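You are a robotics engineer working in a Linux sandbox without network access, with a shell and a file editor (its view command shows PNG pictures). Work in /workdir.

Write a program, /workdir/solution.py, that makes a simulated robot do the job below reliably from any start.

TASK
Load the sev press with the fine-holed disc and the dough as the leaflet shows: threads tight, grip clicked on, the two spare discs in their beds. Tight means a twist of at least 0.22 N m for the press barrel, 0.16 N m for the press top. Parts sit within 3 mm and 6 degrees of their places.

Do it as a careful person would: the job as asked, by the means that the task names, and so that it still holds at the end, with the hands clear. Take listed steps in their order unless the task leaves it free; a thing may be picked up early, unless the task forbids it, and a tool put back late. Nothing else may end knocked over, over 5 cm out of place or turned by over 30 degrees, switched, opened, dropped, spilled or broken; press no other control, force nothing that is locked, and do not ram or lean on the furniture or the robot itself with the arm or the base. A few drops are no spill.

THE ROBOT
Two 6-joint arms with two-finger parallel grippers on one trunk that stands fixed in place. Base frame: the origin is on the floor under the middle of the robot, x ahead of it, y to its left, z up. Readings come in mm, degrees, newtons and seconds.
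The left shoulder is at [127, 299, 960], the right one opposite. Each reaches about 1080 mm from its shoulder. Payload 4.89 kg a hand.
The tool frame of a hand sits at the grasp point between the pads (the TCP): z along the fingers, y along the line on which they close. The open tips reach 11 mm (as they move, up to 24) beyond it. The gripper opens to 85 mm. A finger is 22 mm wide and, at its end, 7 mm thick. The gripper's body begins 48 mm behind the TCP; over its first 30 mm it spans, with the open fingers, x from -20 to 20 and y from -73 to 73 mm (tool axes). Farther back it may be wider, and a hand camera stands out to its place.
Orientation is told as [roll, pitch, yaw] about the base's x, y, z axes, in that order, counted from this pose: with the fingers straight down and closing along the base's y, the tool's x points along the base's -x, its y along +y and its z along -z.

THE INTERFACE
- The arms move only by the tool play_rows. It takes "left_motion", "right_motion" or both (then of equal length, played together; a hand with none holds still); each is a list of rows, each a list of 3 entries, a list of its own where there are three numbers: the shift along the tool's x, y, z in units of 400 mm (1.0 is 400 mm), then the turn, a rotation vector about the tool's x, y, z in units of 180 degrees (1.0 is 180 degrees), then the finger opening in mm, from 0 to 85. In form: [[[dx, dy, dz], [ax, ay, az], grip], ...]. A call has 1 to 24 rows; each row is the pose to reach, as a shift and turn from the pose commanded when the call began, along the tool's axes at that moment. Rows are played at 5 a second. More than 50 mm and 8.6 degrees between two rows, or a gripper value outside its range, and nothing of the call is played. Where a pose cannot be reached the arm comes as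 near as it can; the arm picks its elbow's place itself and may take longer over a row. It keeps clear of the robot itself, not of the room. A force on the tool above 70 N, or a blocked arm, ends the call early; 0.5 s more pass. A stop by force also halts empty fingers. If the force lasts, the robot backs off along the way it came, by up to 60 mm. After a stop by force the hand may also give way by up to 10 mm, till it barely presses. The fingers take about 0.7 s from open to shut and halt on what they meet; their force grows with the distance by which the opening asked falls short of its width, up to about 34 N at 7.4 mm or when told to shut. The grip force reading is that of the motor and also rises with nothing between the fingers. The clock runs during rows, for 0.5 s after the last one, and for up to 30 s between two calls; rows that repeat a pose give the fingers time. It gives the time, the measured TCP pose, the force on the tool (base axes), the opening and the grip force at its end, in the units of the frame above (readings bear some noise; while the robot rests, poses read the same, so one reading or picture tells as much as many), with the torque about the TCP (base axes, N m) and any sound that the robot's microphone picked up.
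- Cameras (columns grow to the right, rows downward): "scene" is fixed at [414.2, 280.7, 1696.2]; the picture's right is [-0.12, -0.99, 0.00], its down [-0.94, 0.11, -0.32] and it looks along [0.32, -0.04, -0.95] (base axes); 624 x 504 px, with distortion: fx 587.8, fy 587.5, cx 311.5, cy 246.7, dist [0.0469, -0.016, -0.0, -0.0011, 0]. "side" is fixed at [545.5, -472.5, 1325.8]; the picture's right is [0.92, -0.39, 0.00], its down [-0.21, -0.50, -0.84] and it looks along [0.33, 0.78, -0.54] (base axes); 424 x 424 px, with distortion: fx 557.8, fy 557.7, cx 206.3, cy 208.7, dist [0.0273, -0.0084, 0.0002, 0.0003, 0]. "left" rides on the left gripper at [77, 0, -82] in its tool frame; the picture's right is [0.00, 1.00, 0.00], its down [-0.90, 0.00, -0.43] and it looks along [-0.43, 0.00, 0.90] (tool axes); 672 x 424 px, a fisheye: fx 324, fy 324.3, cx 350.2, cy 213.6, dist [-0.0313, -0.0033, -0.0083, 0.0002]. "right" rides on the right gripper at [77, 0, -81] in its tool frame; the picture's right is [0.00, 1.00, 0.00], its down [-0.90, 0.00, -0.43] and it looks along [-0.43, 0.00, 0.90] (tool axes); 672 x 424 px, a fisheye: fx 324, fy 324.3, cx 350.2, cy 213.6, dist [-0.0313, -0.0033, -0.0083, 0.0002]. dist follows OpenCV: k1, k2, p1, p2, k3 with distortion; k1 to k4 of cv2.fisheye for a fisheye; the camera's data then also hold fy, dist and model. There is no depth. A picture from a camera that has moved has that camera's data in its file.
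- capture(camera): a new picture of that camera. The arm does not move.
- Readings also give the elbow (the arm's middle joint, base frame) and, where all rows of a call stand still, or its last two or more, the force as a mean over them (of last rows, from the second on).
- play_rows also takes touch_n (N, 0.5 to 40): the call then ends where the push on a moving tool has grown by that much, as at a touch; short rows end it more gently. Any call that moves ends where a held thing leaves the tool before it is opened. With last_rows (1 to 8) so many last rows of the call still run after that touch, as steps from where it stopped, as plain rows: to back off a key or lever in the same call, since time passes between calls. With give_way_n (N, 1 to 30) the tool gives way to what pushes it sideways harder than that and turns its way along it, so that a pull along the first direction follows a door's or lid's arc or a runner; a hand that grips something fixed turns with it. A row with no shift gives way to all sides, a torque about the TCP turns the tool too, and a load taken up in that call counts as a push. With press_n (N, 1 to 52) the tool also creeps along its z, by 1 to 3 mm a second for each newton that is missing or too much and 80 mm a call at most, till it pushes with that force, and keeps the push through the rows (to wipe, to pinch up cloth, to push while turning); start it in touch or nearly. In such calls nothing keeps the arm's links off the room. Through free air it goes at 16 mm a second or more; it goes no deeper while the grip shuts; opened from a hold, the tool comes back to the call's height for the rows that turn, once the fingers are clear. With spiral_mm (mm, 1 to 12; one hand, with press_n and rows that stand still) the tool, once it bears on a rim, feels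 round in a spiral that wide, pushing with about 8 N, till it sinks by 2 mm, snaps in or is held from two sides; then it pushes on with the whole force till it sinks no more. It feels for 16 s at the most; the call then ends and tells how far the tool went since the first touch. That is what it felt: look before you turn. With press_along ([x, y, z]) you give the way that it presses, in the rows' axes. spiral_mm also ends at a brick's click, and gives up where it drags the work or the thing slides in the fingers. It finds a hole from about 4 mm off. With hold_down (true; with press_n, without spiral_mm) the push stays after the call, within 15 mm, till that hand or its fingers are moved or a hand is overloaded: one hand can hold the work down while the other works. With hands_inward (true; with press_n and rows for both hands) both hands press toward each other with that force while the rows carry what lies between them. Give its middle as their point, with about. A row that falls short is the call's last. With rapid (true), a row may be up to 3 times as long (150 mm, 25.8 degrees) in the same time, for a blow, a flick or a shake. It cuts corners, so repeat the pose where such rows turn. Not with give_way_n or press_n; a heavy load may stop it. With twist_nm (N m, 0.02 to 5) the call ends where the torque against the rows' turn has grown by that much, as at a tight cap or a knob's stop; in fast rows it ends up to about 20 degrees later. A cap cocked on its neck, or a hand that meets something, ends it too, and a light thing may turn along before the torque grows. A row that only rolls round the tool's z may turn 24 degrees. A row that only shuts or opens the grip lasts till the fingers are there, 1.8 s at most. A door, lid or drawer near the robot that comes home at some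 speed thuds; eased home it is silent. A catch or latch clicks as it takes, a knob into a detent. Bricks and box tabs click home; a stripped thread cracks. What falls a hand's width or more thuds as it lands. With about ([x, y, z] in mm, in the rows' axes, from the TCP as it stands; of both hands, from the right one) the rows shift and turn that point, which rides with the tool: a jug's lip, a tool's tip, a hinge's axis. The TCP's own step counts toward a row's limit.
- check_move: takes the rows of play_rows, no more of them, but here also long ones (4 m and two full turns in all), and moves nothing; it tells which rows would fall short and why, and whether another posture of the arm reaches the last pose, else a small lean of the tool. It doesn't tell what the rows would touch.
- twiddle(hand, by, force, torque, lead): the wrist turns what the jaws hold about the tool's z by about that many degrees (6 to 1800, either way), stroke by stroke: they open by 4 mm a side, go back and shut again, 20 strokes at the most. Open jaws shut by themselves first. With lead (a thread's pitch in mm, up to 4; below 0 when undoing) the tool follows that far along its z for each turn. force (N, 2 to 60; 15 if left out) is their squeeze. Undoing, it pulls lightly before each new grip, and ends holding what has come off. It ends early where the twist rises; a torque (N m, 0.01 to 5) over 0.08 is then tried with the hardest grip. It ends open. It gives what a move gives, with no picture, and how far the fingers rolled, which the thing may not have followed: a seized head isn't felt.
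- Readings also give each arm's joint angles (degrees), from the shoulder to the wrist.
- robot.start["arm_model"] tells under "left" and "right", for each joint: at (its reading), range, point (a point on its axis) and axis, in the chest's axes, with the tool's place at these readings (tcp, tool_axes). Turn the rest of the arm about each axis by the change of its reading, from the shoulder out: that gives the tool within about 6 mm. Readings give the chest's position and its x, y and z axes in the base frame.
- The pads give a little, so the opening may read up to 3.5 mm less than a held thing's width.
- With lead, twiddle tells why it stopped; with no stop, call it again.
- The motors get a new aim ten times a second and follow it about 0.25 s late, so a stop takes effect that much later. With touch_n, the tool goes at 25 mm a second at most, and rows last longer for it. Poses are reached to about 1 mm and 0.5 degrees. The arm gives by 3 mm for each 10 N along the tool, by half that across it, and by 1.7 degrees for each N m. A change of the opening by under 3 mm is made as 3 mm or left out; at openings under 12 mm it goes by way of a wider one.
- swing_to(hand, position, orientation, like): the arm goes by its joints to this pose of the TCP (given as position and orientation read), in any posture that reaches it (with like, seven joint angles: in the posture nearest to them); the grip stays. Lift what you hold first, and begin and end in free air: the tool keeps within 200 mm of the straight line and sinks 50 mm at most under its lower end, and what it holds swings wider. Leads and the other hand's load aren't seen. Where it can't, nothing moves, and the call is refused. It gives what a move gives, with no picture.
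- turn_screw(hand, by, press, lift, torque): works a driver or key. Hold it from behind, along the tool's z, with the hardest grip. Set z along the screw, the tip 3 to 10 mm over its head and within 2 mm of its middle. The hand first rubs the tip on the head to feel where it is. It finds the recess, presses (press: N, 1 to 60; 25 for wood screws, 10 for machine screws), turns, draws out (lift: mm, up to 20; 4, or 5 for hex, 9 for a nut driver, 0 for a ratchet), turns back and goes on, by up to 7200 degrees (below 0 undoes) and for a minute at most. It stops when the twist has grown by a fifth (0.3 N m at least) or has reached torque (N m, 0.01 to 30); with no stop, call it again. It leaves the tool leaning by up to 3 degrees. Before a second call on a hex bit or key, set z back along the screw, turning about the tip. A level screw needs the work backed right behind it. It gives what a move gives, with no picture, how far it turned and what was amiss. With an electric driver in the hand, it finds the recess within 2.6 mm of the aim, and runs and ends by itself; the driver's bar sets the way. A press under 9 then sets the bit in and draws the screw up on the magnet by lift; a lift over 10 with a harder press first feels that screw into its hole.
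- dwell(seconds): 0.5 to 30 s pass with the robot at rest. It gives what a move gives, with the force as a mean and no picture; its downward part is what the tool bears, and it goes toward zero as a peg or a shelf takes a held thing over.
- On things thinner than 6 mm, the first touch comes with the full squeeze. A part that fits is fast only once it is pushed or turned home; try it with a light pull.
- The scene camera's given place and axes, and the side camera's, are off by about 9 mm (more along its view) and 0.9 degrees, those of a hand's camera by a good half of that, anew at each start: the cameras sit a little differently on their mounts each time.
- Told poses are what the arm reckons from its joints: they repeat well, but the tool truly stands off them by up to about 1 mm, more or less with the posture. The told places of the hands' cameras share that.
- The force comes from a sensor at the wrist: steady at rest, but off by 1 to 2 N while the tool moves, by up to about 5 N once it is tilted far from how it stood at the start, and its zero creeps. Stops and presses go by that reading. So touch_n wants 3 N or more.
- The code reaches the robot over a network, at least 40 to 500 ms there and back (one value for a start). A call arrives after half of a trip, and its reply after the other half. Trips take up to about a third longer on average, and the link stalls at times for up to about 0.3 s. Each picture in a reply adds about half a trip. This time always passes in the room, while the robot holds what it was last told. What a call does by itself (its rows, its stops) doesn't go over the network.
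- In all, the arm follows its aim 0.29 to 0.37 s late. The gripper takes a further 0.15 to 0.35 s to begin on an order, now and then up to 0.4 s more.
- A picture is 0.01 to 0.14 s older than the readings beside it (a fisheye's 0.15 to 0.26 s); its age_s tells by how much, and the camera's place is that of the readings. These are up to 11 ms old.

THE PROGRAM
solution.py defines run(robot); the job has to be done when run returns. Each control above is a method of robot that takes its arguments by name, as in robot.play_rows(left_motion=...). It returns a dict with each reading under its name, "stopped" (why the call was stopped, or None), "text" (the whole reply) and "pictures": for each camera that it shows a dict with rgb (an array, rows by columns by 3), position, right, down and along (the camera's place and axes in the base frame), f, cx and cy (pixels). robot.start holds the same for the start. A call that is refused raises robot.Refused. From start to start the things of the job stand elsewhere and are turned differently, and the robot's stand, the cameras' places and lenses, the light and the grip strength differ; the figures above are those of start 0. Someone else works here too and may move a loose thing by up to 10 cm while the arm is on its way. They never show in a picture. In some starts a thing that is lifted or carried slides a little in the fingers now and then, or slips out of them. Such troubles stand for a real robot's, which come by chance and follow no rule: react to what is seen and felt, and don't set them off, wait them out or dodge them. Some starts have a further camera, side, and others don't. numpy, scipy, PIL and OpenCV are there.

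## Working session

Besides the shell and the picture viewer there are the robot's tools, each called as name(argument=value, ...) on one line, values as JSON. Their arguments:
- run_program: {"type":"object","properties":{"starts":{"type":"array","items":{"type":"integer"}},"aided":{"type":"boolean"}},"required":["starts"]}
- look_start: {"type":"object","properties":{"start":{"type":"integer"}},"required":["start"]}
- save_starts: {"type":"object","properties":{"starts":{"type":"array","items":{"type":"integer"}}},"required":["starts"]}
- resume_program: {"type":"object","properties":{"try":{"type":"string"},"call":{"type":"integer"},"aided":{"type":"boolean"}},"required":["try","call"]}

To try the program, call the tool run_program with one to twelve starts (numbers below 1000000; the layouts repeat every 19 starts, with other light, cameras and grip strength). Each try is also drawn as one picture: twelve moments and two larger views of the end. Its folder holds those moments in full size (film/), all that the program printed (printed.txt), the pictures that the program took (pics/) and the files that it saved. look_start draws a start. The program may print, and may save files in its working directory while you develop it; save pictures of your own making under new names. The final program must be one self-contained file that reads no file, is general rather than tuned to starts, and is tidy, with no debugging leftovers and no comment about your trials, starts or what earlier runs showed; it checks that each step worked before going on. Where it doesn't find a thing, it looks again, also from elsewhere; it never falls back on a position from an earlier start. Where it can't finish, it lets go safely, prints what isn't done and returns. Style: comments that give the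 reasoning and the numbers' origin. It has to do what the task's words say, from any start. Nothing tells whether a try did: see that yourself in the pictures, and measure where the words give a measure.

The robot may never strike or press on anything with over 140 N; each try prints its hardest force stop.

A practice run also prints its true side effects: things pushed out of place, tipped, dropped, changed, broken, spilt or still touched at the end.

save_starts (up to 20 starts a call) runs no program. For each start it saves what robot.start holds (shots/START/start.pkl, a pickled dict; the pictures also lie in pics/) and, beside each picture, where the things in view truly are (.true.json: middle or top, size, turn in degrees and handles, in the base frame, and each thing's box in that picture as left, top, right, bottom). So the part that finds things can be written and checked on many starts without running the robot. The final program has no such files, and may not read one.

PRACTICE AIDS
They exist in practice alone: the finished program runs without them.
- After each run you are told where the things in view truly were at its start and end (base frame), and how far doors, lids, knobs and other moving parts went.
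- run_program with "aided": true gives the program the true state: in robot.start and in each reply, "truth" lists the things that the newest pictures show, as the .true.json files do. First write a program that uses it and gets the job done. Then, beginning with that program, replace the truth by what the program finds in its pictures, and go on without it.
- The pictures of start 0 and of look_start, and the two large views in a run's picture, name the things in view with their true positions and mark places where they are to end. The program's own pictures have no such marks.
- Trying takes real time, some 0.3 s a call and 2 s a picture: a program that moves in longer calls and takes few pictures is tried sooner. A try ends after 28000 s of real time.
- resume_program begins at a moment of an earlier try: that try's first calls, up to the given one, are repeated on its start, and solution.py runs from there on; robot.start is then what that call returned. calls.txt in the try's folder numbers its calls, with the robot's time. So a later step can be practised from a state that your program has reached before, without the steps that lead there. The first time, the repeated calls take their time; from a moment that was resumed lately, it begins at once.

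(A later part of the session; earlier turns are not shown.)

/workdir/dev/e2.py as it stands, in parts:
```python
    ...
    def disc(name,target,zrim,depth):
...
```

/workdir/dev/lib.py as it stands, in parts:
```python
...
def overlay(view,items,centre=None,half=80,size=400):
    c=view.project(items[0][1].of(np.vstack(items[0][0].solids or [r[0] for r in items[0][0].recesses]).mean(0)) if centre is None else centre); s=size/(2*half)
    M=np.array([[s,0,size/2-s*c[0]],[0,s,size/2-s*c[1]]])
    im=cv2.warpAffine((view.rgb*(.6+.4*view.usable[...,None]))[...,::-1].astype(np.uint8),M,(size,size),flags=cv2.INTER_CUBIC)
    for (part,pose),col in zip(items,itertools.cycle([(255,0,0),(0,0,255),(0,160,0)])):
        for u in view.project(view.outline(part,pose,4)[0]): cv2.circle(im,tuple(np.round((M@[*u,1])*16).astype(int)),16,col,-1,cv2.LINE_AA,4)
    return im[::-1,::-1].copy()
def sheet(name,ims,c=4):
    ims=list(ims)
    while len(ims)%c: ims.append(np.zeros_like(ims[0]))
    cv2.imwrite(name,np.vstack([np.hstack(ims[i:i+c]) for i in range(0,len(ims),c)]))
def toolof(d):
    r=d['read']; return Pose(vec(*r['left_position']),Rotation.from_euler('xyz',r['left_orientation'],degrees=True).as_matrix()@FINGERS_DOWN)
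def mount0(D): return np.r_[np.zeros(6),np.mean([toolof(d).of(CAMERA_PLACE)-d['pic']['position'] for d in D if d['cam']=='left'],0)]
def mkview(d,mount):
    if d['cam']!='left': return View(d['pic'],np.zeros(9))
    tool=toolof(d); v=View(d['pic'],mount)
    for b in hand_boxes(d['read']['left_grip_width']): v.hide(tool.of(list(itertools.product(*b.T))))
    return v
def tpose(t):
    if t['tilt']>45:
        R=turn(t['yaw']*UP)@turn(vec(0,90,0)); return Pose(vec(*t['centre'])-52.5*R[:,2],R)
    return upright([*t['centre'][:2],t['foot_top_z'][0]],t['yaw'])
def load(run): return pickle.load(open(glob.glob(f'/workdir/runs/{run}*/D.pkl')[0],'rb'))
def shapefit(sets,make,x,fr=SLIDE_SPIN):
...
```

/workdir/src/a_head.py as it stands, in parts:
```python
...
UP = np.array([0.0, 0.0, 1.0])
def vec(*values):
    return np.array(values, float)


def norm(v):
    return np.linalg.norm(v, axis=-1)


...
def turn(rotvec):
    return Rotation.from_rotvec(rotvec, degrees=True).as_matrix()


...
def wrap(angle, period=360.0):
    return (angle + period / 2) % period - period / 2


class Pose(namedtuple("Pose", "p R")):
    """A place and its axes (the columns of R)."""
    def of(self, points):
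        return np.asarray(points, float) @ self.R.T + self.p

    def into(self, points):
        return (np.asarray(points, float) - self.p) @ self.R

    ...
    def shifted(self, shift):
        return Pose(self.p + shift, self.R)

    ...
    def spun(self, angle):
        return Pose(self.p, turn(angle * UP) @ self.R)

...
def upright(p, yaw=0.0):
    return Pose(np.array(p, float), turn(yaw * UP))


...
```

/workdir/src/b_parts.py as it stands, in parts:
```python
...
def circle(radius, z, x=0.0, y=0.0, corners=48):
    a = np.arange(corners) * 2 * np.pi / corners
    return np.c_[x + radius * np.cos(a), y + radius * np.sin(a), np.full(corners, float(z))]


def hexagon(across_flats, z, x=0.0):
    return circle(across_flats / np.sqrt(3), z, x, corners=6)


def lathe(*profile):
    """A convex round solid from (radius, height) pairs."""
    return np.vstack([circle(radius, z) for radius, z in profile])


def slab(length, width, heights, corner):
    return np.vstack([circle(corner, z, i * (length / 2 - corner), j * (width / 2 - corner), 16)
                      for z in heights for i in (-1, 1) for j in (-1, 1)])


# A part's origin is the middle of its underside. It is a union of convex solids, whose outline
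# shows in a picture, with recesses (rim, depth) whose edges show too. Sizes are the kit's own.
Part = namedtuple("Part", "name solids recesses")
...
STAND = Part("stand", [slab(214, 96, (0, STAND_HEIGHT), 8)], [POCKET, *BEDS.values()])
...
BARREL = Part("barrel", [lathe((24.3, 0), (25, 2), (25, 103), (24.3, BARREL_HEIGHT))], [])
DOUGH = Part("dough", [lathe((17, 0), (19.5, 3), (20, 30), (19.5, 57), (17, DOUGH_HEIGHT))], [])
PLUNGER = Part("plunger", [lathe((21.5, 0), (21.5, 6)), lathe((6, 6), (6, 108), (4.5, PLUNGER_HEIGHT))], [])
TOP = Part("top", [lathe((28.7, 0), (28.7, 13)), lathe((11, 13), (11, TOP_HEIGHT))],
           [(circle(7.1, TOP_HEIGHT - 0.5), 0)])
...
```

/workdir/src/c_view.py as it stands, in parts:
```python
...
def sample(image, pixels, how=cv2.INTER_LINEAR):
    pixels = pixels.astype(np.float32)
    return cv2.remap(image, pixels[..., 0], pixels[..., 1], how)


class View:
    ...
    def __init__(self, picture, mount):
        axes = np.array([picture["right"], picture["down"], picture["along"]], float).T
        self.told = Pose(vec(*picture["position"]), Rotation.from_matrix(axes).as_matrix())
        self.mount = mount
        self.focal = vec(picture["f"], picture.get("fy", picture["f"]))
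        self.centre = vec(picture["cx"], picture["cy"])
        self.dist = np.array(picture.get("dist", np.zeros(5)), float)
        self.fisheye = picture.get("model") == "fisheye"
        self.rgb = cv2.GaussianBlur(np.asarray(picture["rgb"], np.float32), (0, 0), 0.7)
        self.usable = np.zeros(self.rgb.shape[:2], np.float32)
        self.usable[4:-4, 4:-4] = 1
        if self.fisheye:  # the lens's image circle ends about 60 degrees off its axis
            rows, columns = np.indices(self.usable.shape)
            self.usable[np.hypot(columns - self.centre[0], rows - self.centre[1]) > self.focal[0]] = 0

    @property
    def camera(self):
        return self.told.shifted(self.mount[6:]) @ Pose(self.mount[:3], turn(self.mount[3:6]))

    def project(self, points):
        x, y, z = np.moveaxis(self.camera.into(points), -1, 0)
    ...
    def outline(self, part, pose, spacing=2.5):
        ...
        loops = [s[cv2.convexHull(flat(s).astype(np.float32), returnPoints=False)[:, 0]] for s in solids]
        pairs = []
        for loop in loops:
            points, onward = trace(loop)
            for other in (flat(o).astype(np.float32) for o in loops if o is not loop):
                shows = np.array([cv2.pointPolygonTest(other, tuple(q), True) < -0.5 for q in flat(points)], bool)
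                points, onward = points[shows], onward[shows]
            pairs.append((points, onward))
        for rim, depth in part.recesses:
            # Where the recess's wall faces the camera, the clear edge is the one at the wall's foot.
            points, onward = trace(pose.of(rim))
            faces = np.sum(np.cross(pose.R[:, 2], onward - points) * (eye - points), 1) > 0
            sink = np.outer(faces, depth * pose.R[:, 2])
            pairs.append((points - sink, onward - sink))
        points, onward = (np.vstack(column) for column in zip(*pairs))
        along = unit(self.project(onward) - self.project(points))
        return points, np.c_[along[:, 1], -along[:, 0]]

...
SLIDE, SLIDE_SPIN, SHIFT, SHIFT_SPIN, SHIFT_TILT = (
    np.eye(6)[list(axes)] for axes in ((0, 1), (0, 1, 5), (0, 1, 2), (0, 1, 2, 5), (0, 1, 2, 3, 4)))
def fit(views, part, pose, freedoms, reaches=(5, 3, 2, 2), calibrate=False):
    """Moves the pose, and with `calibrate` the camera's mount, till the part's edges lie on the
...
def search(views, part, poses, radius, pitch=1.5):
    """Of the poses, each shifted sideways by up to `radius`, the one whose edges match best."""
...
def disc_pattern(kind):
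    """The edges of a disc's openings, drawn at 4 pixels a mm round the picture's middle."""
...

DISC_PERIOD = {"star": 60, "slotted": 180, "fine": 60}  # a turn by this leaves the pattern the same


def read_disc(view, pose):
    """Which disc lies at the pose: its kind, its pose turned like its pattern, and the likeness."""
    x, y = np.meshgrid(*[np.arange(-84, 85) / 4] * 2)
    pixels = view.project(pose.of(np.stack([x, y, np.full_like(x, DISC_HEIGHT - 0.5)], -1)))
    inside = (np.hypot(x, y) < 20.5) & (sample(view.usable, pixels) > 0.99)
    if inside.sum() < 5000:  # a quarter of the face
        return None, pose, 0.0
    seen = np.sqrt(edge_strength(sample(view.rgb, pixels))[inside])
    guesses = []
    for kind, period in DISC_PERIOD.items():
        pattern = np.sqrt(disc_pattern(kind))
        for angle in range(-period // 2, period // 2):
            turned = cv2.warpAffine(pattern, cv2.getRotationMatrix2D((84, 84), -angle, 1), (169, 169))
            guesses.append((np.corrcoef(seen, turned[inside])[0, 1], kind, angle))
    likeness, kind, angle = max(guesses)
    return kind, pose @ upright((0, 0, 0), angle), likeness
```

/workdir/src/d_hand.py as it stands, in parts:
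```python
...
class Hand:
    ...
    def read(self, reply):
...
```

View /workdir/tmp/m.png

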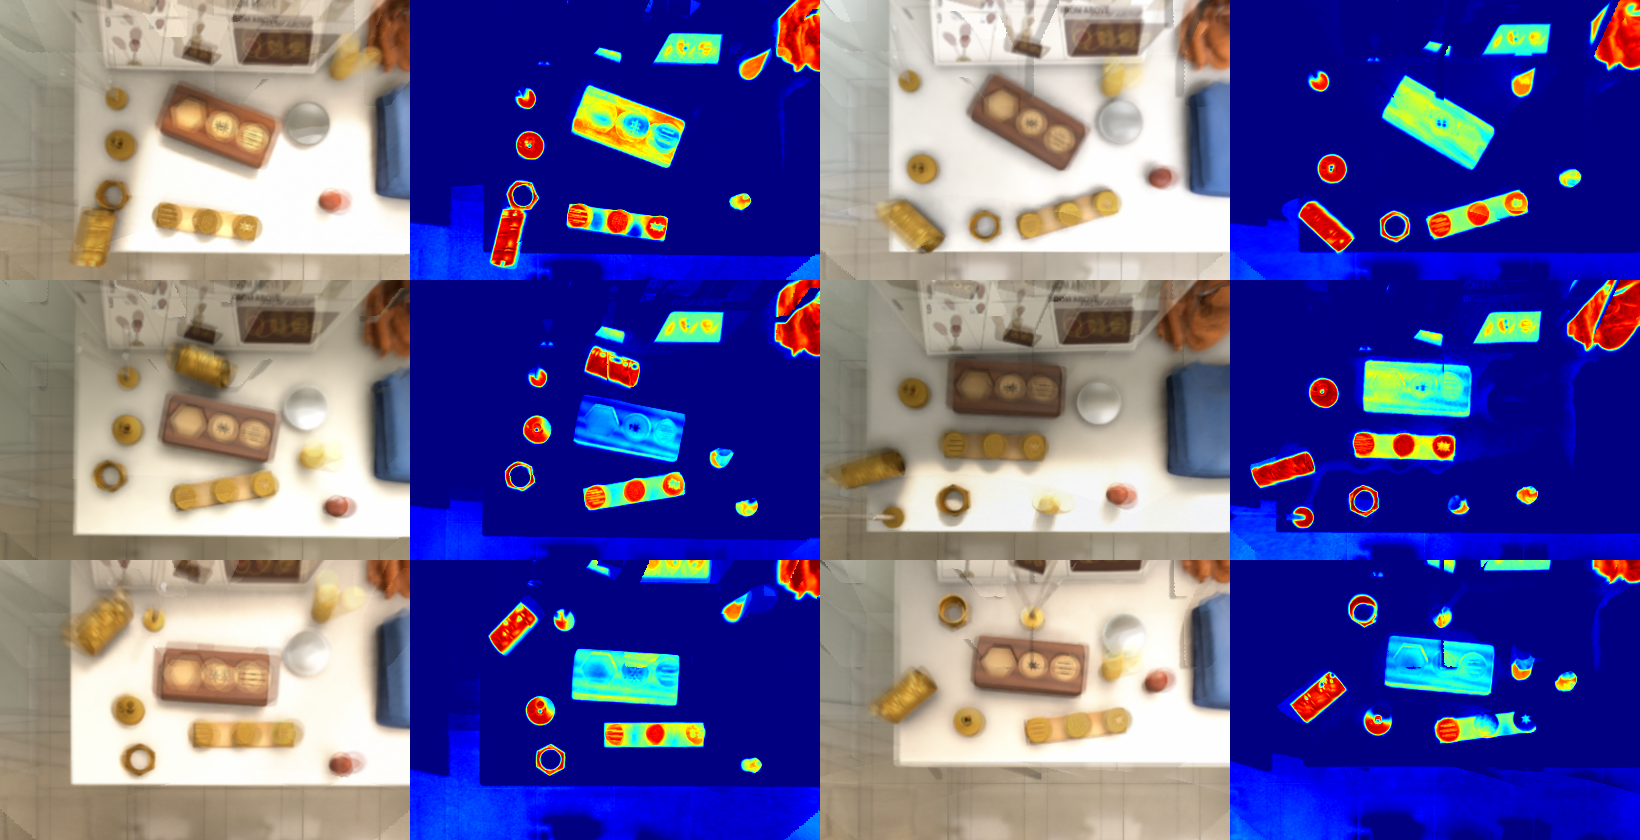

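```bash
cd /workdir && cat >> dev/lib.py <<'EOF'
def loadk(k): return pickle.load(open(glob.glob(f'/workdir/runs/01[78]_start{k}/D.pkl')[0],'rb'))
def alltruth(D):
    T={}
    for d in D: T.update(d['truth'])
    return T
EOF
cat > dev/t2.py <<'EOF'
exec(open('/workdir/dev/lib.py').read())
ims=[]
for k in (29,35):
    D=loadk(k); m=mount0(D); vs=[mkview(d,m) for d in D]; T=alltruth(D); print(T['sev press leaflet'])
    for r in (8,5,3):
        for n,P in (('sev press stand',STAND),): fit(vs,P,tpose(T[n]),np.zeros((0,6)),(r,),True)
    L=tpose(dict(T['sev press leaflet'],tilt=0))
    u,s=np.meshgrid(np.arange(-230,230,.66),np.arange(150,-20,-.66))
    P=L.of(np.stack([u,-96+s*np.sin(np.radians(35)),s*np.cos(np.radians(35))+2],-1))
    for v in (vs[1],vs[2]):
        im=sample(v.rgb,v.project(P))[...,::-1].astype(np.uint8).copy()
        for a in range(-200,201,50): cv2.line(im,(int((a+230)/.66),0),(int((a+230)/.66),8),(255,0,0))
        for a in range(0,150,25): cv2.line(im,(680,int((150-a)/.66)),(697,int((150-a)/.66)),(255,0,0))
        ims.append(im)
sheet('/workdir/tmp/m.png',ims,2)
mount=np.array([-1.098, -1.311, -1.144, -0.479, 0.198, 0.656, 1.005, -0.25, 0.1])
ims=[]
D=load('010'); ims+=[overlay(mkview(D[i],mount),[(BARREL,upright((874.6,292.4,767.2)))],half=110,size=350) for i in (0,1)]
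D=load('012'); ims+=[overlay(mkview(D[i],mount),[(PLUNGER,upright((874.6,292.4,826.5)))],half=110,size=350) for i in (1,)]
ims+=[overlay(mkview(D[3],mount),[(TOP,upright((820.47,402.16,740.2)))],half=90,size=350)]
a=cv2.imread('/workdir/tmp/m.png'); b=np.hstack(ims)[:,:a.shape[1]]; cv2.imwrite('/workdir/tmp/m.png',np.vstack([a,b]))
EOF
python3 -W ignore dev/t2.py
```

```text
{'name': 'sev press leaflet', 'centre': [1036.0, 223.0, 873.0], 'size': [420.0, 193.0, 265.0], 'yaw': -89.0, 'tilt': 0, 'foot_top_z': [740.0, 1005.0]}
{'name': 'sev press leaflet', 'centre': [1048.0, 173.0, 873.0], 'size': [420.0, 193.0, 265.0], 'yaw': -96.0, 'tilt': 0, 'foot_top_z': [740.0, 1005.0]}
```

View /workdir/tmp/m.png

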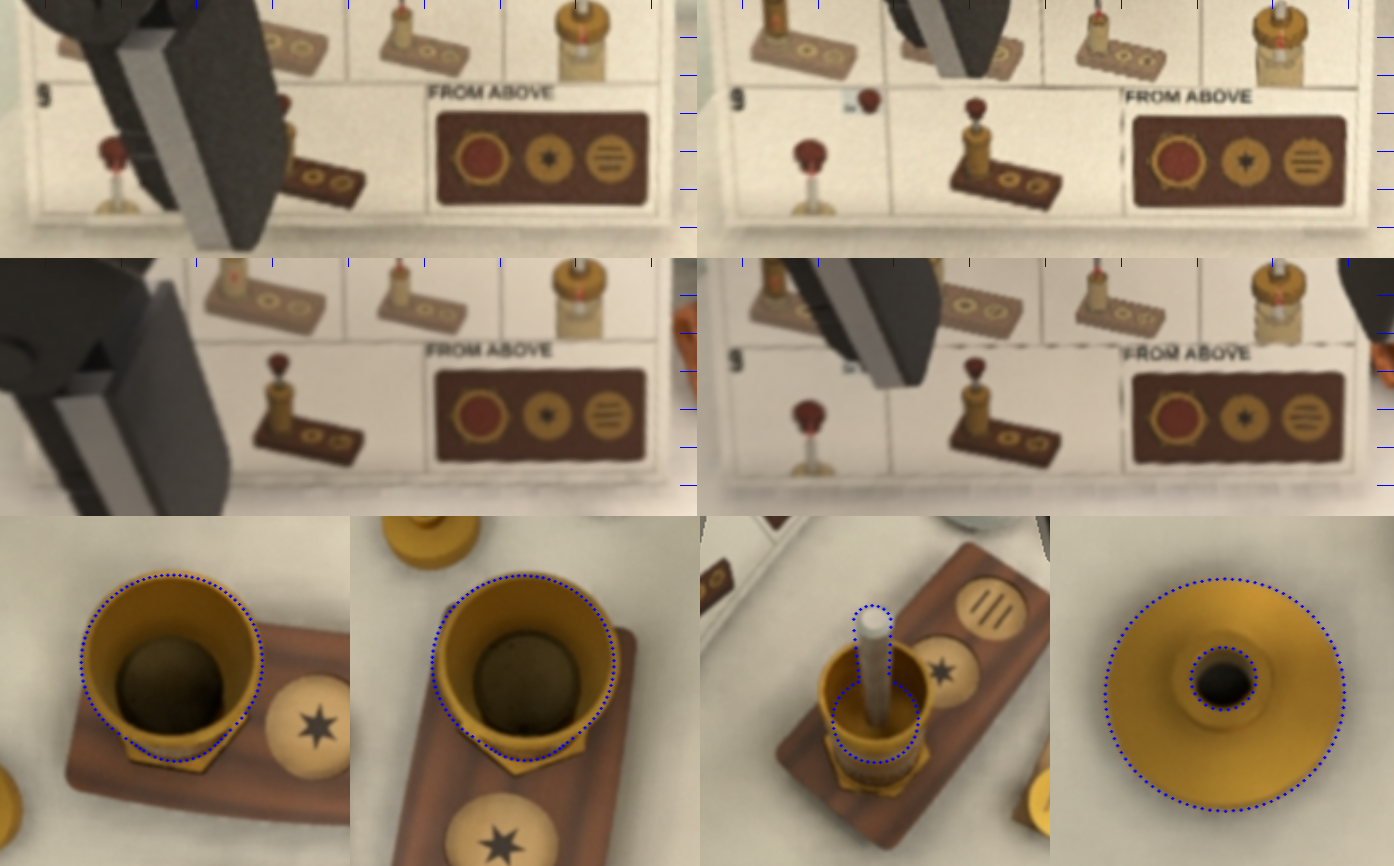

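```bash
cd /workdir && cat > dev/t3.py <<'EOF'
exec(open('/workdir/dev/lib.py').read())
mount=np.array([-1.098, -1.311, -1.144, -0.479, 0.198, 0.656, 1.005, -0.25, 0.1])
V=lambda run,idx:[mkview(load(run)[i],mount) for i in idx]
mk=lambda ro,ri,rb:Part('b',[lathe((rb,0),(rb,100),(ro,105))],[(circle(ri,105),0)])
sets=[(V('010',(0,1,2)),upright((874.6,292.4,767.2))),(V('012',(1,2)),upright((874.6,292.4,767.2)))]
x=shapefit(sets,mk,[24.9,22.5,25],SLIDE)
for vs,g in sets:
    p,m=fit(vs,mk(*x),g,SLIDE); print(p.p,m,[ (lambda r:(r[0].p.round(1).tolist(),round(r[1],2)))(fit([v],mk(*x),g,SLIDE)) for v in vs])
mk=lambda r,h,r2,rh:Part('t',[lathe((r,0),(r,h),(r2,15)),lathe((11,13),(11,26))],[(circle(rh,25.5),0)])
D=load('012'); sets=[(V('012',(3,)),upright((820.47,402.16,740.2))),(V('012',(4,)),upright(toolof(D[4]).of([.23,0,23.6]))),(V('012',(5,)),upright(toolof(D[5]).of([.23,0,23.6])))]
x=shapefit(sets,mk,[28.7,13,27,7.1],SLIDE)
for vs,g in sets: p,m=fit(vs,mk(*x),g,SHIFT); print(p.p-g.p,m)
mk=lambda r,r0,h0,r1,h1,rm:Part('d',[lathe((r0,0),(r,h0),(rm,30),(r,h1),(r1,60))],[])
D=load('008'); sets=[(V('008',(0,)),upright((971.5,153.9,740.2)))]+[(V('008',(i,)),upright(toolof(D[i]).of([16.72,0,60.84]))) for i in (1,2)]
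for k in (20,22,26,28,33):
    D=loadk(k); m=mount0(D); vs=[mkview(d,m) for d in D]; T=alltruth(D)
    s,_=fit(vs,STAND,tpose(T['sev press stand']),SLIDE_SPIN,(10,8,5,3,2,2),True); sets.append((vs,fit(vs,DOUGH,tpose(T['potato dough roll']),SLIDE)[0]))
x=shapefit(sets,mk,[19.5,17,3,17,57,20],SLIDE)
for vs,g in sets: p,m=fit(vs,mk(*x),g,SHIFT); print(p.p-g.p,m)
EOF
time python3 -W ignore dev/t3.py
```

```text
[24.7 22.3 24.4] 1.026 0.92
[875.74 292.85 767.2 ] 0.801452784503632 [([875.7, 292.5, 767.2], np.float64(0.95)), ([876.0, 293.3, 767.2], np.float64(0.92)), ([875.6, 292.9, 767.2], np.float64(0.95))]
[874.25 291.8  767.2 ] 0.8225806451612904 [([874.5, 291.7, 767.2], np.float64(0.86)), ([874.1, 291.9, 767.2], np.float64(0.81))]
[28.8 11.8 27.8  6.7] 0.993 0.457
[ 0.23  0.03 -0.62] 0.9791666666666666
[-0.07 -0.22  0.08] 0.9162011173184358
[ 0.25 -0.27  0.24] 0.9269662921348315
[19.5 17.1  4.7 15.5 57.8 20.4] 0.761 0.634
[-0.48  0.06  0.31] 0.9696969696969697
[0.48 0.08 0.09] 0.44642857142857145
[0.13 0.21 0.27] 0.4375
[-0.12  0.07 -0.25] 1.0
[ 0.02  0.16 -0.15] 0.9797297297297297
[-0.01  0.1  -0.3 ] 0.9483870967741935
[-0.15  0.27 -0.06] 0.9795081967213115
[-0.1  -0.75 -2.4 ] 0.9868421052631579
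real	0m10.676s
user	0m10.731s
sys	0m0.112s
```

```bash
cd /workdir && python3 - <<'EOF'
s=open('src/b_parts.py').read()
a=s.index("# A part's origin")
s=s[:a]+'''def on_leaflet(across, up):
    """Points of the leaflet's face, which leans back by 35 degrees from its foot."""
    return np.array([(a, u, 0.0) for a in across for u in up]) @ turn(vec(55, 0, 0)).T + 2 * UP


# A part's origin is the middle of its underside. It is a union of convex solids, whose outline
# shows in a picture, with recesses (rim, depth) whose edges show too. A turn by `period` about its
# axis leaves it the same; that is 0 if it is round. Sizes are the kit's own.
Part = namedtuple("Part", "name solids recesses period", defaults=((), 0))

TABLE_HEIGHT = 740.0  # nominal; it is measured along with the camera's mount
STAND_HEIGHT, POCKET_DEPTH, BED_DEPTH = 28.0, 7.0, 4.0
POCKET_X, BED_X = -62.0, {"star": 6.0, "slotted": 68.0}
DISC_HEIGHT, POST_HEIGHT = 2.4, 20.0
RING_HEIGHT, LIP_HEIGHT = 18.4, 3.4
BARREL_HEIGHT, DOUGH_HEIGHT, PLUNGER_HEIGHT, TOP_HEIGHT, GRIP_HEIGHT = 105.0, 60.0, 110.0, 26.0, 38.0

STAND = Part("stand", [slab(214, 96, (0, STAND_HEIGHT), 8)],
             [(hexagon(58.7, STAND_HEIGHT - 0.4, POCKET_X), POCKET_DEPTH - 1.4)]
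             + [(circle(25.9, STAND_HEIGHT - 0.4, x), BED_DEPTH - 0.6) for x in BED_X.values()], 360)
DISCS = {kind: Part(f"{kind} disc", [circle(24.6, DISC_HEIGHT)], (), period)
         for kind, period in (("star", 60), ("slotted", 180), ("fine-holed", 0))}
RING = Part("ring", [np.vstack([hexagon(57, 0), hexagon(57, 9)]), lathe((28.3, 9), (28.3, RING_HEIGHT))],
            [(circle(20, LIP_HEIGHT), LIP_HEIGHT)], 60)
BARREL = Part("barrel", [lathe((24.7, 0), (24.7, BARREL_HEIGHT))], [(circle(22.3, BARREL_HEIGHT), 0)])
DOUGH = Part("dough", [lathe((17, 0), (19.5, 4.5), (20.3, 30), (19.5, 57.5), (15.5, DOUGH_HEIGHT))])
PLUNGER = Part("plunger", [lathe((21.5, 0), (21.5, 6)), lathe((6, 6), (6, 108), (4.5, PLUNGER_HEIGHT))])
TOP = Part("top", [lathe((28.8, 0), (28.8, 12), (27.8, 15)), lathe((11, 13), (11, TOP_HEIGHT))],
           [(circle(6.8, TOP_HEIGHT - 0.5), 0)])
GRIP = Part("grip", [lathe((13.7, 0), (13.7, 14)),
                     lathe((13.7, 14), (21, 21), (21, 29), (18, 34), (12, 37), (4, GRIP_HEIGHT))])
# The leaflet is as white as the table, so it is found by the dark plan in its lower right corner.
LEAFLET = Part("leaflet", [on_leaflet((-70, 70), (15, 76))], (), 360)
LEAFLET_FACE = on_leaflet(np.arange(-340, 85, 12), np.arange(0, 325, 12))
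'''
open('src/b_parts.py','w').write(s)

s=open('src/c_view.py').read()
s=s.replace('''        for rim, depth in part.recesses:
''','''        for rim, depth in part.recesses:
            if pose.into(eye)[2] < rim[0, 2]:
                continue
''')
s=s.replace('''self.usable[np.hypot(columns - self.centre[0], rows - self.centre[1]) > self.focal[0]] = 0
''','''self.usable[np.hypot(columns - self.centre[0], rows - self.centre[1]) > self.focal[0]] = 0
        # Every part is redder than it is blue, measured against the white table: the picture's bright pixels.
        colours = self.rgb[self.usable > 0]
        ranked = colours[np.argsort(colours.sum(1))]
        red, _, blue = np.moveaxis(self.rgb / np.median(ranked[len(ranked) * 6 // 10:], 0), -1, 0)
        self.warmth = (red - blue) / (red + 0.1)
''')
s=s.replace('''DISC_PERIOD = {"star": 60, "slotted": 180, "fine": 60}  # a turn by this leaves the pattern the same


''','')
s=s.replace('''    for kind, period in DISC_PERIOD.items():
        pattern = np.sqrt(disc_pattern(kind))
''','''    for kind, disc in DISCS.items():
        pattern, period = np.sqrt(disc_pattern(kind)), disc.period or 60
''')
s=s.replace('''"""Which disc lies at the pose: its kind, its pose''','''"""Which disc lies at the pose: the part, its pose''').replace("    return kind, pose @","    return DISCS[kind], pose @")
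open('src/c_view.py','w').write(s)
EOF
git init -q . 2>/dev/null; mv src/d_hand.py src/e_hand.py
cat > src/d_find.py <<'EOF'
# ---------------------------------------------------------------- finding things on the table

CELL = 2.0
GRID = np.stack(np.meshgrid(np.arange(520, 1200, CELL), np.arange(-220, 700, CELL), [0.0], indexing="ij"), -1)[:, :, 0]
# A part on its side has its axis this far from upright; plunger and grip rest on ends of unlike size.
LYING_TILT = {"barrel": 90.0, "dough": 90.0, "plunger": 98.6, "grip": 71.0}


def table_map(views, z, cold_too=False):
    """For each cell of the grid, the share of the views that see a colour there at height z."""
    seen, coloured = 0.1, 0.0
    for view in views:
        pixels = view.project(GRID + z * UP)
        usable, warmth = sample(view.usable, pixels), sample(view.warmth, pixels)
        # The table's warmth stays under 0.06; a part's falls to about 0.15 in a glare.
        coloured = coloured + usable * np.clip(((np.abs(warmth) if cold_too else warmth) - 0.06) / 0.1, 0, 1)
        seen = seen + usable
    return coloured / seen


def resting(part, z, tilt=0.0):
    """The part at rest on a top at height z, in all its turns, 10 degrees apart."""
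    axes = turn(vec(0, tilt, 0))
    lowest = (np.vstack(part.solids) @ axes[2]).min() if tilt else 0.0
    period = {0.0: part.period, 90.0: 180, 180.0: part.period}.get(tilt, 360)
    return [Pose((z - lowest) * UP, axes).spun(yaw) for yaw in range(0, period or 1, 10)]


def likely_places(views, part, poses, count):
    """Places where the part's footprint, in one of the poses, is coloured and a band round it isn't."""
    points = np.vstack(part.solids)
    widest = max(part.solids, key=lambda solid: np.ptp(solid[:, 0]))
    coloured = table_map(views, poses[0].of(widest)[:, 2].mean()) ** 2
    scores = []
    for pose in poses:
        cells = (pose.of(points) - pose.of(points.mean(0)))[:, 1::-1] / CELL
        half = int(np.abs(cells).max()) + 8
        inside = np.zeros((2 * half + 1,) * 2, np.float32)
        cv2.fillConvexPoly(inside, cv2.convexHull(np.round(cells + half).astype(np.int32)), 1)
        band = cv2.dilate(inside, cv2.getStructuringElement(cv2.MORPH_ELLIPSE, (11, 11))) - inside
        scores.append(cv2.filter2D(coloured, -1, inside / inside.sum() - band / band.sum()))
    best, which = np.max(scores, 0), np.argmax(scores, 0)
    for _ in range(count):
        cell = np.unravel_index(best.argmax(), best.shape)
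        if best[cell] < 0.1:
            return
        best[norm(GRID - GRID[cell]) < 35] = 0
        pose = poses[which[cell]]
        yield pose.shifted(GRID[cell] - pose.of(points.mean(0)) * (1, 1, 0))


def spun_in_place(part, pose, angle):
    middle = np.vstack(part.solids).mean(0)
    return pose.spun(angle).shifted(pose.of(middle) - pose.spun(angle).of(middle))


def locate(views, part, pose, radius=9.0):
    """The part's pose near a guess, on the same top, and how well its edges match there."""
    turned = pose.tilt > 45 and pose.tilt < 135 or part.period and part not in DISCS.values()
    angles = (-6, -3, 0, 3, 6) if turned else (0,)
    pose = search(views, part, [spun_in_place(part, pose, angle) for angle in angles], radius)
    return fit(views, part, pose, SLIDE_SPIN if turned else SLIDE, (3, 2, 2))
EOF
sed -i 's/part not in DISCS.values()/not part.name.endswith("disc")/' src/d_find.py
cat > dev/t4.py <<'EOF'
exec(open('/workdir/dev/lib.py').read())
import time
N={'ring':'six-sided ring','barrel':'press barrel','dough':'potato dough roll','plunger':'plunger','top':'press top','grip':'wooden palm grip'}
for k in map(int,sys.argv[1:]):
    D=loadk(k); m=mount0(D); vs=[mkview(d,m) for d in D[:4]]; T=alltruth(D); t0=time.time(); out=[]
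    c=[locate(vs,STAND,spun_in_place(STAND,p,a)) for p in likely_places(vs,STAND,resting(STAND,740)[:18],2) for a in (0,180)]
    s,mm=max(c,key=lambda r:r[1]); out.append('stand '+' '.join('%.2f'%r[1] for r in c))
    s,mm=fit(vs,STAND,s,SLIDE_SPIN,(6,4,3,2,2),True); t=tpose(T['sev press stand']); out.append('-> %.2f e%.0f/%.0f'%(mm,norm(s.p-t.p),wrap(s.yaw-t.yaw)))
    for P in (RING,BARREL,DOUGH,PLUNGER,TOP,GRIP,LEAFLET):
        if P is LEAFLET:
            if 'sev press leaflet' not in T: tc=None
            else: tc=tpose(dict(T['sev press leaflet'],tilt=0)).of([128,-70,40])
        else: tc=tpose(T[N[P.name]]).of(np.vstack(P.solids).mean(0))
        good=(-1,0); bad=0
        for tilt in [0.]+([LYING_TILT[P.name]] if P.name in LYING_TILT else []):
            for i,p in enumerate(likely_places(vs,P,resting(P,740,tilt),10)):
                q,mm=locate(vs,P,p)
                ok=(tc is None and q.p[0]>1000 or tc is not None and norm(q.of(np.vstack(P.solids).mean(0))-tc)<14) and (tilt>45)==(P is BARREL and T[N[P.name]]['tilt']>45)
                if ok and mm>good[1]: good=(i,mm)
                elif not ok: bad=max(bad,mm)
        out.append('%s #%d %.2f/%.2f'%(P.name[:4],*good,bad))
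    P=DISCS['fine-holed']
    for i,p in enumerate(likely_places(vs,P,resting(P,760),20)):
        q,mm=locate(vs,P,p,15)
        if mm>.5:
            r=max((read_disc(v,q) for v in vs),key=lambda r:r[2]); tn=min(T,key=lambda n:norm(vec(*T[n]['centre'])-q.p))
            out.append('%d:%.2f %s=%s %.2f'%(i,mm,tn[:4],r[0].name[:2],r[2]))
    print(k,' | '.join(out),'%.0fs'%(time.time()-t0),flush=True)
EOF
(OMP_NUM_THREADS=1 python3 -W ignore dev/t4.py $(seq 19 27) > tmp/a.txt 2>&1 &  OMP_NUM_THREADS=1 python3 -W ignore dev/t4.py $(seq 28 37) > tmp/b.txt 2>&1; wait); cat tmp/a.txt tmp/b.txt
```

```text
19 stand 0.58 0.72 0.20 0.22 | -> 0.96 e4/-0 | ring #-1 0.00/0.51 | barr #-1 0.00/0.72 | doug #-1 0.00/0.58 | plun #0 0.92/0.54 | top #0 0.98/0.53 | grip #0 1.00/0.62 | leaf #-1 0.00/0.52 | 2:0.92 slot=sl 0.79 | 3:0.86 star=st 0.78 | 5:0.55 pota=fi 0.01 | 6:0.52 sev =st 0.18 | 7:0.52 sev =st 0.04 | 9:0.53 sev =sl 0.09 | 11:0.53 sev =sl 0.09 | 13:0.94 fine=fi 0.25 | 15:0.54 pres=st 0.12 | 16:0.60 fine=sl 0.18 | 18:0.57 pota=sl 0.07 8s
20 stand 0.57 0.77 0.46 0.44 | -> 0.97 e0/-0 | ring #8 0.95/0.47 | barr #0 0.94/0.50 | doug #1 1.00/0.63 | plun #0 0.85/0.62 | top #0 0.97/0.50 | grip #0 1.00/0.58 | leaf #0 0.32/0.49 | 3:0.95 star=st 0.72 | 4:0.93 slot=sl 0.71 | 18:0.95 fine=fi 0.18 6s
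21 stand 0.65 0.91 0.29 0.32 | -> 0.98 e4/0 | ring #7 0.90/0.49 | barr #2 0.88/0.64 | doug #2 0.99/0.56 | plun #0 0.89/0.57 | top #0 1.00/0.54 | grip #0 1.00/0.63 | leaf #-1 0.00/0.64 | 2:0.94 star=st 0.74 | 4:0.92 slot=sl 0.79 | 8:0.51 pres=sl 0.17 | 16:0.93 fine=fi 0.25 6s
Traceback (most recent call last):
  File "/workdir/dev/t4.py", line 27, in <module>
    out.append('%d:%.2f %s=%s %.2f'%(i,mm,tn[:4],r[0].name[:2],r[2]))
                                                 ^^^^^^^^^
AttributeError: 'NoneType' object has no attribute 'name'
28 stand 0.44 0.60 0.35 0.36 | -> 0.97 e6/-0 | ring #7 0.92/0.53 | barr #2 0.95/0.46 | doug #0 0.98/0.50 | plun #0 0.96/0.51 | top #0 0.97/0.51 | grip #1 0.93/0.52 | leaf #-1 0.00/0.48 | 2:0.93 star=st 0.68 | 4:0.93 slot=sl 0.75 | 17:0.95 fine=fi 0.15 6s
29 stand 0.61 0.55 0.36 0.40 | -> 0.97 e12/0 | ring #9 0.96/0.53 | barr #0 0.95/0.52 | doug #1 0.97/0.61 | plun #0 0.94/0.61 | top #0 1.00/0.54 | grip #0 1.00/0.55 | leaf #-1 0.00/0.65 | 0:0.57 wood=fi 0.08 | 3:0.97 star=st 0.78 | 4:0.98 slot=sl 0.75 | 8:0.50 sev =st 0.28 | 11:0.51 sev =st 0.09 | 13:0.58 stee=st 0.26 | 14:0.97 fine=fi 0.44 | 19:0.58 fold=st 0.23 8s
30 stand 0.40 0.48 0.40 0.47 | -> 0.95 e7/0 | ring #6 0.89/0.50 | barr #2 0.92/0.47 | doug #1 0.97/0.56 | plun #0 0.96/0.57 | top #0 0.99/0.55 | grip #0 1.00/0.57 | leaf #-1 0.00/0.65 | 0:0.52 wood=sl 0.04 | 2:0.96 star=st 0.73 | 4:0.92 slot=sl 0.73 | 8:0.53 sev =sl 0.16 | 9:0.93 fine=fi 0.33 | 11:0.52 stee=st 0.07 | 16:0.52 stee=sl 0.05 | 18:0.54 fine=st 0.07 7s
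31 stand 0.63 0.79 0.33 0.32 | -> 0.96 e1/0 | ring #5 0.95/0.52 | barr #1 0.88/0.57 | doug #6 0.77/0.56 | plun #0 0.83/0.54 | top #0 1.00/0.59 | grip #0 1.00/0.57 | leaf #3 0.35/0.61 | 2:0.98 slot=sl 0.86 | 3:0.94 star=st 0.77 | 9:0.52 sev =st 0.10 | 16:0.97 fine=fi 0.20 | 19:0.54 oran=sl 0.05 7s
Traceback (most recent call last):
  File "/workdir/dev/t4.py", line 27, in <module>
    out.append('%d:%.2f %s=%s %.2f'%(i,mm,tn[:4],r[0].name[:2],r[2]))
                                                 ^^^^^^^^^
AttributeError: 'NoneType' object has no attribute 'name'
```

```bash
cd /workdir && python3 - <<'EOF'
s=open('src/d_find.py').read()
s=s.replace('''        # The table's warmth stays under 0.06; a part's falls to about 0.15 in a glare.
        coloured = coloured + usable * np.clip(((np.abs(warmth) if cold_too else warmth) - 0.06) / 0.1, 0, 1)
''','''        # The table's warmth stays under 0.06. Wood has 0.15 (in a glare) to 0.4, brass up to 0.7.
        colour = np.interp(np.abs(warmth) if cold_too else warmth, (0.06, 0.16, 0.4, 0.6), (0, 0.75, 0.75, 1))
        coloured = coloured + usable * colour
''')
s=s.replace('''        band = cv2.dilate(inside, cv2.getStructuringElement(cv2.MORPH_ELLIPSE, (11, 11))) - inside
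''','''        band = cv2.dilate(inside, cv2.getStructuringElement(cv2.MORPH_ELLIPSE, (11, 11))) - inside
        if part is RING:  # the table shows through it
            cv2.circle(inside, (half, half), int(20 / CELL), 0, -1)
''')
s=s.replace("if best[cell] < 0.1:","if best[cell] < 0.05:").replace("< 35] = 0","< 25] = 0")
s=s.replace('''        yield pose.shifted(GRID[cell] - pose.of(points.mean(0)) * (1, 1, 0))
''','''        pose = pose.shifted(GRID[cell] - pose.of(points.mean(0)) * (1, 1, 0))
        yield pose
        if len(poses) == 36:  # a footprint hardly tells one end from the other
            yield spun_in_place(part, pose, 180)
''')
open('src/d_find.py','w').write(s)
s=open('dev/t4.py').read()
s=s.replace("c=[locate(vs,STAND,spun_in_place(STAND,p,a)) for p in likely_places(vs,STAND,resting(STAND,740)[:18],2) for a in (0,180)]","c=[(q,np.median([fit([v],STAND,q,SHIFT_SPIN)[1] for v in vs])) for p in likely_places(vs,STAND,resting(STAND,740),3) for q in [locate(vs,STAND,p)[0]]]")
s=s.replace("s,mm=fit(vs,STAND,s,SLIDE_SPIN,(6,4,3,2,2),True); t=tpose(T['sev press stand']);","t=tpose(T['sev press stand']); _,mm=fit(vs,STAND,t,np.zeros((0,6)),(10,8,6,4,3,2,2),True);")
s=s.replace("if mm>.5:","if mm>.62:").replace("r[0].name[:2]","r[0] and r[0].name[:2]").replace("p,15)","p)")
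open('dev/t4.py','w').write(s)
EOF
(OMP_NUM_THREADS=1 python3 -W ignore dev/t4.py $(seq 19 27) > tmp/a.txt 2>&1 &  OMP_NUM_THREADS=1 python3 -W ignore dev/t4.py $(seq 28 37) > tmp/b.txt 2>&1; wait); cat tmp/a.txt tmp/b.txt | sed 's/0\././g; s/ | /|/g'
```

```text
19 stand .69 .98 .24 .28 .66 .56|-> .96 e5/-0|ring #1 .88/.56|barr #1 .94/.71|doug #6 .99/.58|plun #0 .92/.53|top #0 .98/.55|grip #0 1.00/.67|leaf #19 .93/.53|1:.93 slot=sl .79|2:.88 star=st .79|4:.94 fine=fi .25|10:.63 pota=sl .07|16:.63 pota=None .00 7s
20 stand .31 .33 .67 .99 .49 .46|-> .97 e2/0|ring #1 .95/.52|barr #0 .95/.65|doug #3 1.00/.64|plun #0 .85/.63|top #0 .98/.64|grip #1 1.00/.69|leaf #17 .89/.54|1:.96 star=st .72|2:.93 slot=sl .71|3:.94 fine=fi .17 7s
21 stand .67 .98 .32 .36 .38 .36|-> .97 e4/1|ring #1 .90/.62|barr #0 .88/.66|doug #4 .98/.57|plun #0 .87/.60|top #0 1.00/.63|grip #1 1.00/.67|leaf #17 .83/.56|1:.93 star=st .74|2:.90 slot=sl .80|3:.92 fine=fi .22 7s
22 stand .99 .69 .31 .28 .54 .69|-> .95 e3/-0|ring #1 .92/.49|barr #0 .92/.66|doug #5 .96/.56|plun #0 .91/.46|top #0 .99/.64|grip #0 1.00/.71|leaf #17 .79/.48|1:.89 slot=sl .69|2:.91 star=st .71|3:.92 fine=fi .13|7:.66 pota=fi .00 7s
23 stand .69 .97 .51 .50 .30 .33|-> .94 e7/-0|ring #1 .94/.54|barr #0 .94/.64|doug #4 .98/.61|plun #0 .91/.54|top #0 .99/.65|grip #1 .99/.66|leaf #11 .87/.48|1:.91 slot=sl .63|2:.94 star=st .70|3:.93 fine=fi .20 7s
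24 stand .68 1.00 .52 .52 .40 .50|-> .96 e7/-0|ring #1 .87/.52|barr #0 .86/.46|doug #5 .98/.63|plun #0 .93/.52|top #0 .99/.63|grip #0 1.00/.72|leaf #-1 .00/.50|1:.93 slot=sl .72|2:.95 star=st .70|3:.95 fine=fi .07 7s
25 stand .67 .98 .31 .33 .34 .32|-> .96 e5/-0|ring #1 .91/.53|barr #0 .95/.64|doug #4 .98/.53|plun #0 .93/.52|top #0 .98/.64|grip #2 1.00/.63|leaf #17 .87/.49|1:.95 star=st .72|2:.93 slot=sl .71|3:.94 fine=fi .11 7s
26 stand .50 .47 .33 .34 .98 .69|-> .99 e6/-0|ring #1 .94/.54|barr #0 .89/.56|doug #4 .99/.55|plun #0 .90/.58|top #0 1.00/.55|grip #0 1.00/.62|leaf #17 .89/.55|1:.95 slot=sl .80|2:.97 star=st .69|3:.88 fine=fi .24|13:.65 pres=sl .09 7s
27 stand .66 .99 .48 .49 .36 .35|-> .98 e10/-0|ring #1 .88/.54|barr #0 .85/.63|doug #4 .98/.66|plun #0 .85/.54|top #0 .99/.59|grip #2 1.00/.70|leaf #-1 .00/.60|1:.95 slot=sl .78|2:.96 star=st .69|3:.94 fine=fi .29|9:.66 stee=sl .17 7s
28 stand .65 .95 .45 .54 .24 .27|-> .97 e9/-1|ring #1 .92/.52|barr #0 .94/.68|doug #3 .97/.58|plun #0 .95/.56|top #0 .96/.61|grip #4 .93/.63|leaf #9 .92/.54|1:.94 slot=sl .75|2:.93 star=st .68|4:.95 fine=fi .15|11:.63 fold=sl .16 7s
29 stand .53 .52 .97 .72 .40 .45|-> .96 e6/0|ring #1 .95/.57|barr #0 .95/.70|doug #5 .98/.68|plun #0 .94/.58|top #0 1.00/.62|grip #0 1.00/.73|leaf #-1 .00/.67|1:.97 star=st .78|2:.98 slot=sl .69|3:.96 fine=fi .40 7s
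30 stand .28 .32 .36 .32 .71 .98|-> .95 e4/-1|ring #0 .89/.59|barr #0 .93/.68|doug #5 .97/.57|plun #0 .95/.56|top #0 .99/.56|grip #0 1.00/.67|leaf #-1 .00/.50|1:.91 slot=sl .74|2:.95 star=st .73|3:.93 fine=fi .33 7s
31 stand .52 .52 .42 .43 .42 .48|-> .94 e432/29|ring #1 .94/.57|barr #0 .88/.57|doug #8 .77/.64|plun #0 .84/.54|top #0 1.00/.60|grip #0 1.00/.64|leaf #-1 .00/.49|1:.98 slot=sl .86|2:.94 star=st .77|3:.97 fine=fi .20 7s
32 stand .68 .99 .51 .54 .32 .35|-> .97 e7/0|ring #1 .93/.54|barr #1 .89/.46|doug #4 .97/.64|plun #0 .93/.49|top #0 .99/.58|grip #0 1.00/.70|leaf #17 .86/.57|1:.92 slot=sl .75|2:.93 star=st .68|3:.94 fine=fi .26|11:.70 oran=st .22 7s
33 stand .99 .70 .28 .31 .29 .32|-> .96 e3/0|ring #1 .95/.54|barr #0 .87/.59|doug #5 .98/.54|plun #0 .88/.51|top #0 .96/.50|grip #0 .97/.64|leaf #15 .79/.48|1:.97 star=st .63|2:.95 slot=sl .59|3:.99 fine=fi .00|9:.67 stee=sl .11|17:.70 fold=st .03 7s
34 stand .34 .28 .69 .99 .37 .37|-> .96 e6/1|ring #1 .88/.55|barr #0 .94/.70|doug #5 1.00/.63|plun #0 .82/.56|top #0 .99/.65|grip #0 1.00/.66|leaf #-1 .00/.57|1:.94 slot=sl .76|2:.96 star=st .73|3:.93 fine=fi .24|14:.67 pota=sl .16 7s
35 stand .47 .48 .29 .26 .67 .98|-> .98 e7/-0|ring #1 .93/.58|barr #0 .91/.62|doug #4 .97/.62|plun #0 .74/.51|top #0 .99/.55|grip #0 1.00/.72|leaf #-1 .00/.54|1:.87 slot=sl .66|2:.92 star=st .66|5:.92 fine=fi .25 7s
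36 stand .65 .98 .27 .30 .44 .52|-> .97 e2/-0|ring #1 .89/.55|barr #0 .81/.53|doug #4 .95/.52|plun #0 .89/.50|top #0 .98/.58|grip #0 1.00/.66|leaf #-1 .00/.44|1:.97 slot=sl .54|2:.94 star=st .73|3:.99 fine=fi .14|13:.80 fold=sl .07 7s
37 stand .70 .99 .46 .43 .33 .30|-> .97 e7/-0|ring #1 .70/.68|barr #0 .96/.71|doug #3 .96/.57|plun #0 .90/.63|top #0 .99/.75|grip #0 1.00/.70|leaf #-1 .00/.55|0:.95 slot=sl .79|4:.93 fine=fi .41|8:.89 star=st .71|9:.77 six-=sl .15|10:.64 fold=sl .01|11:.64 fold=sl .02 7s
```

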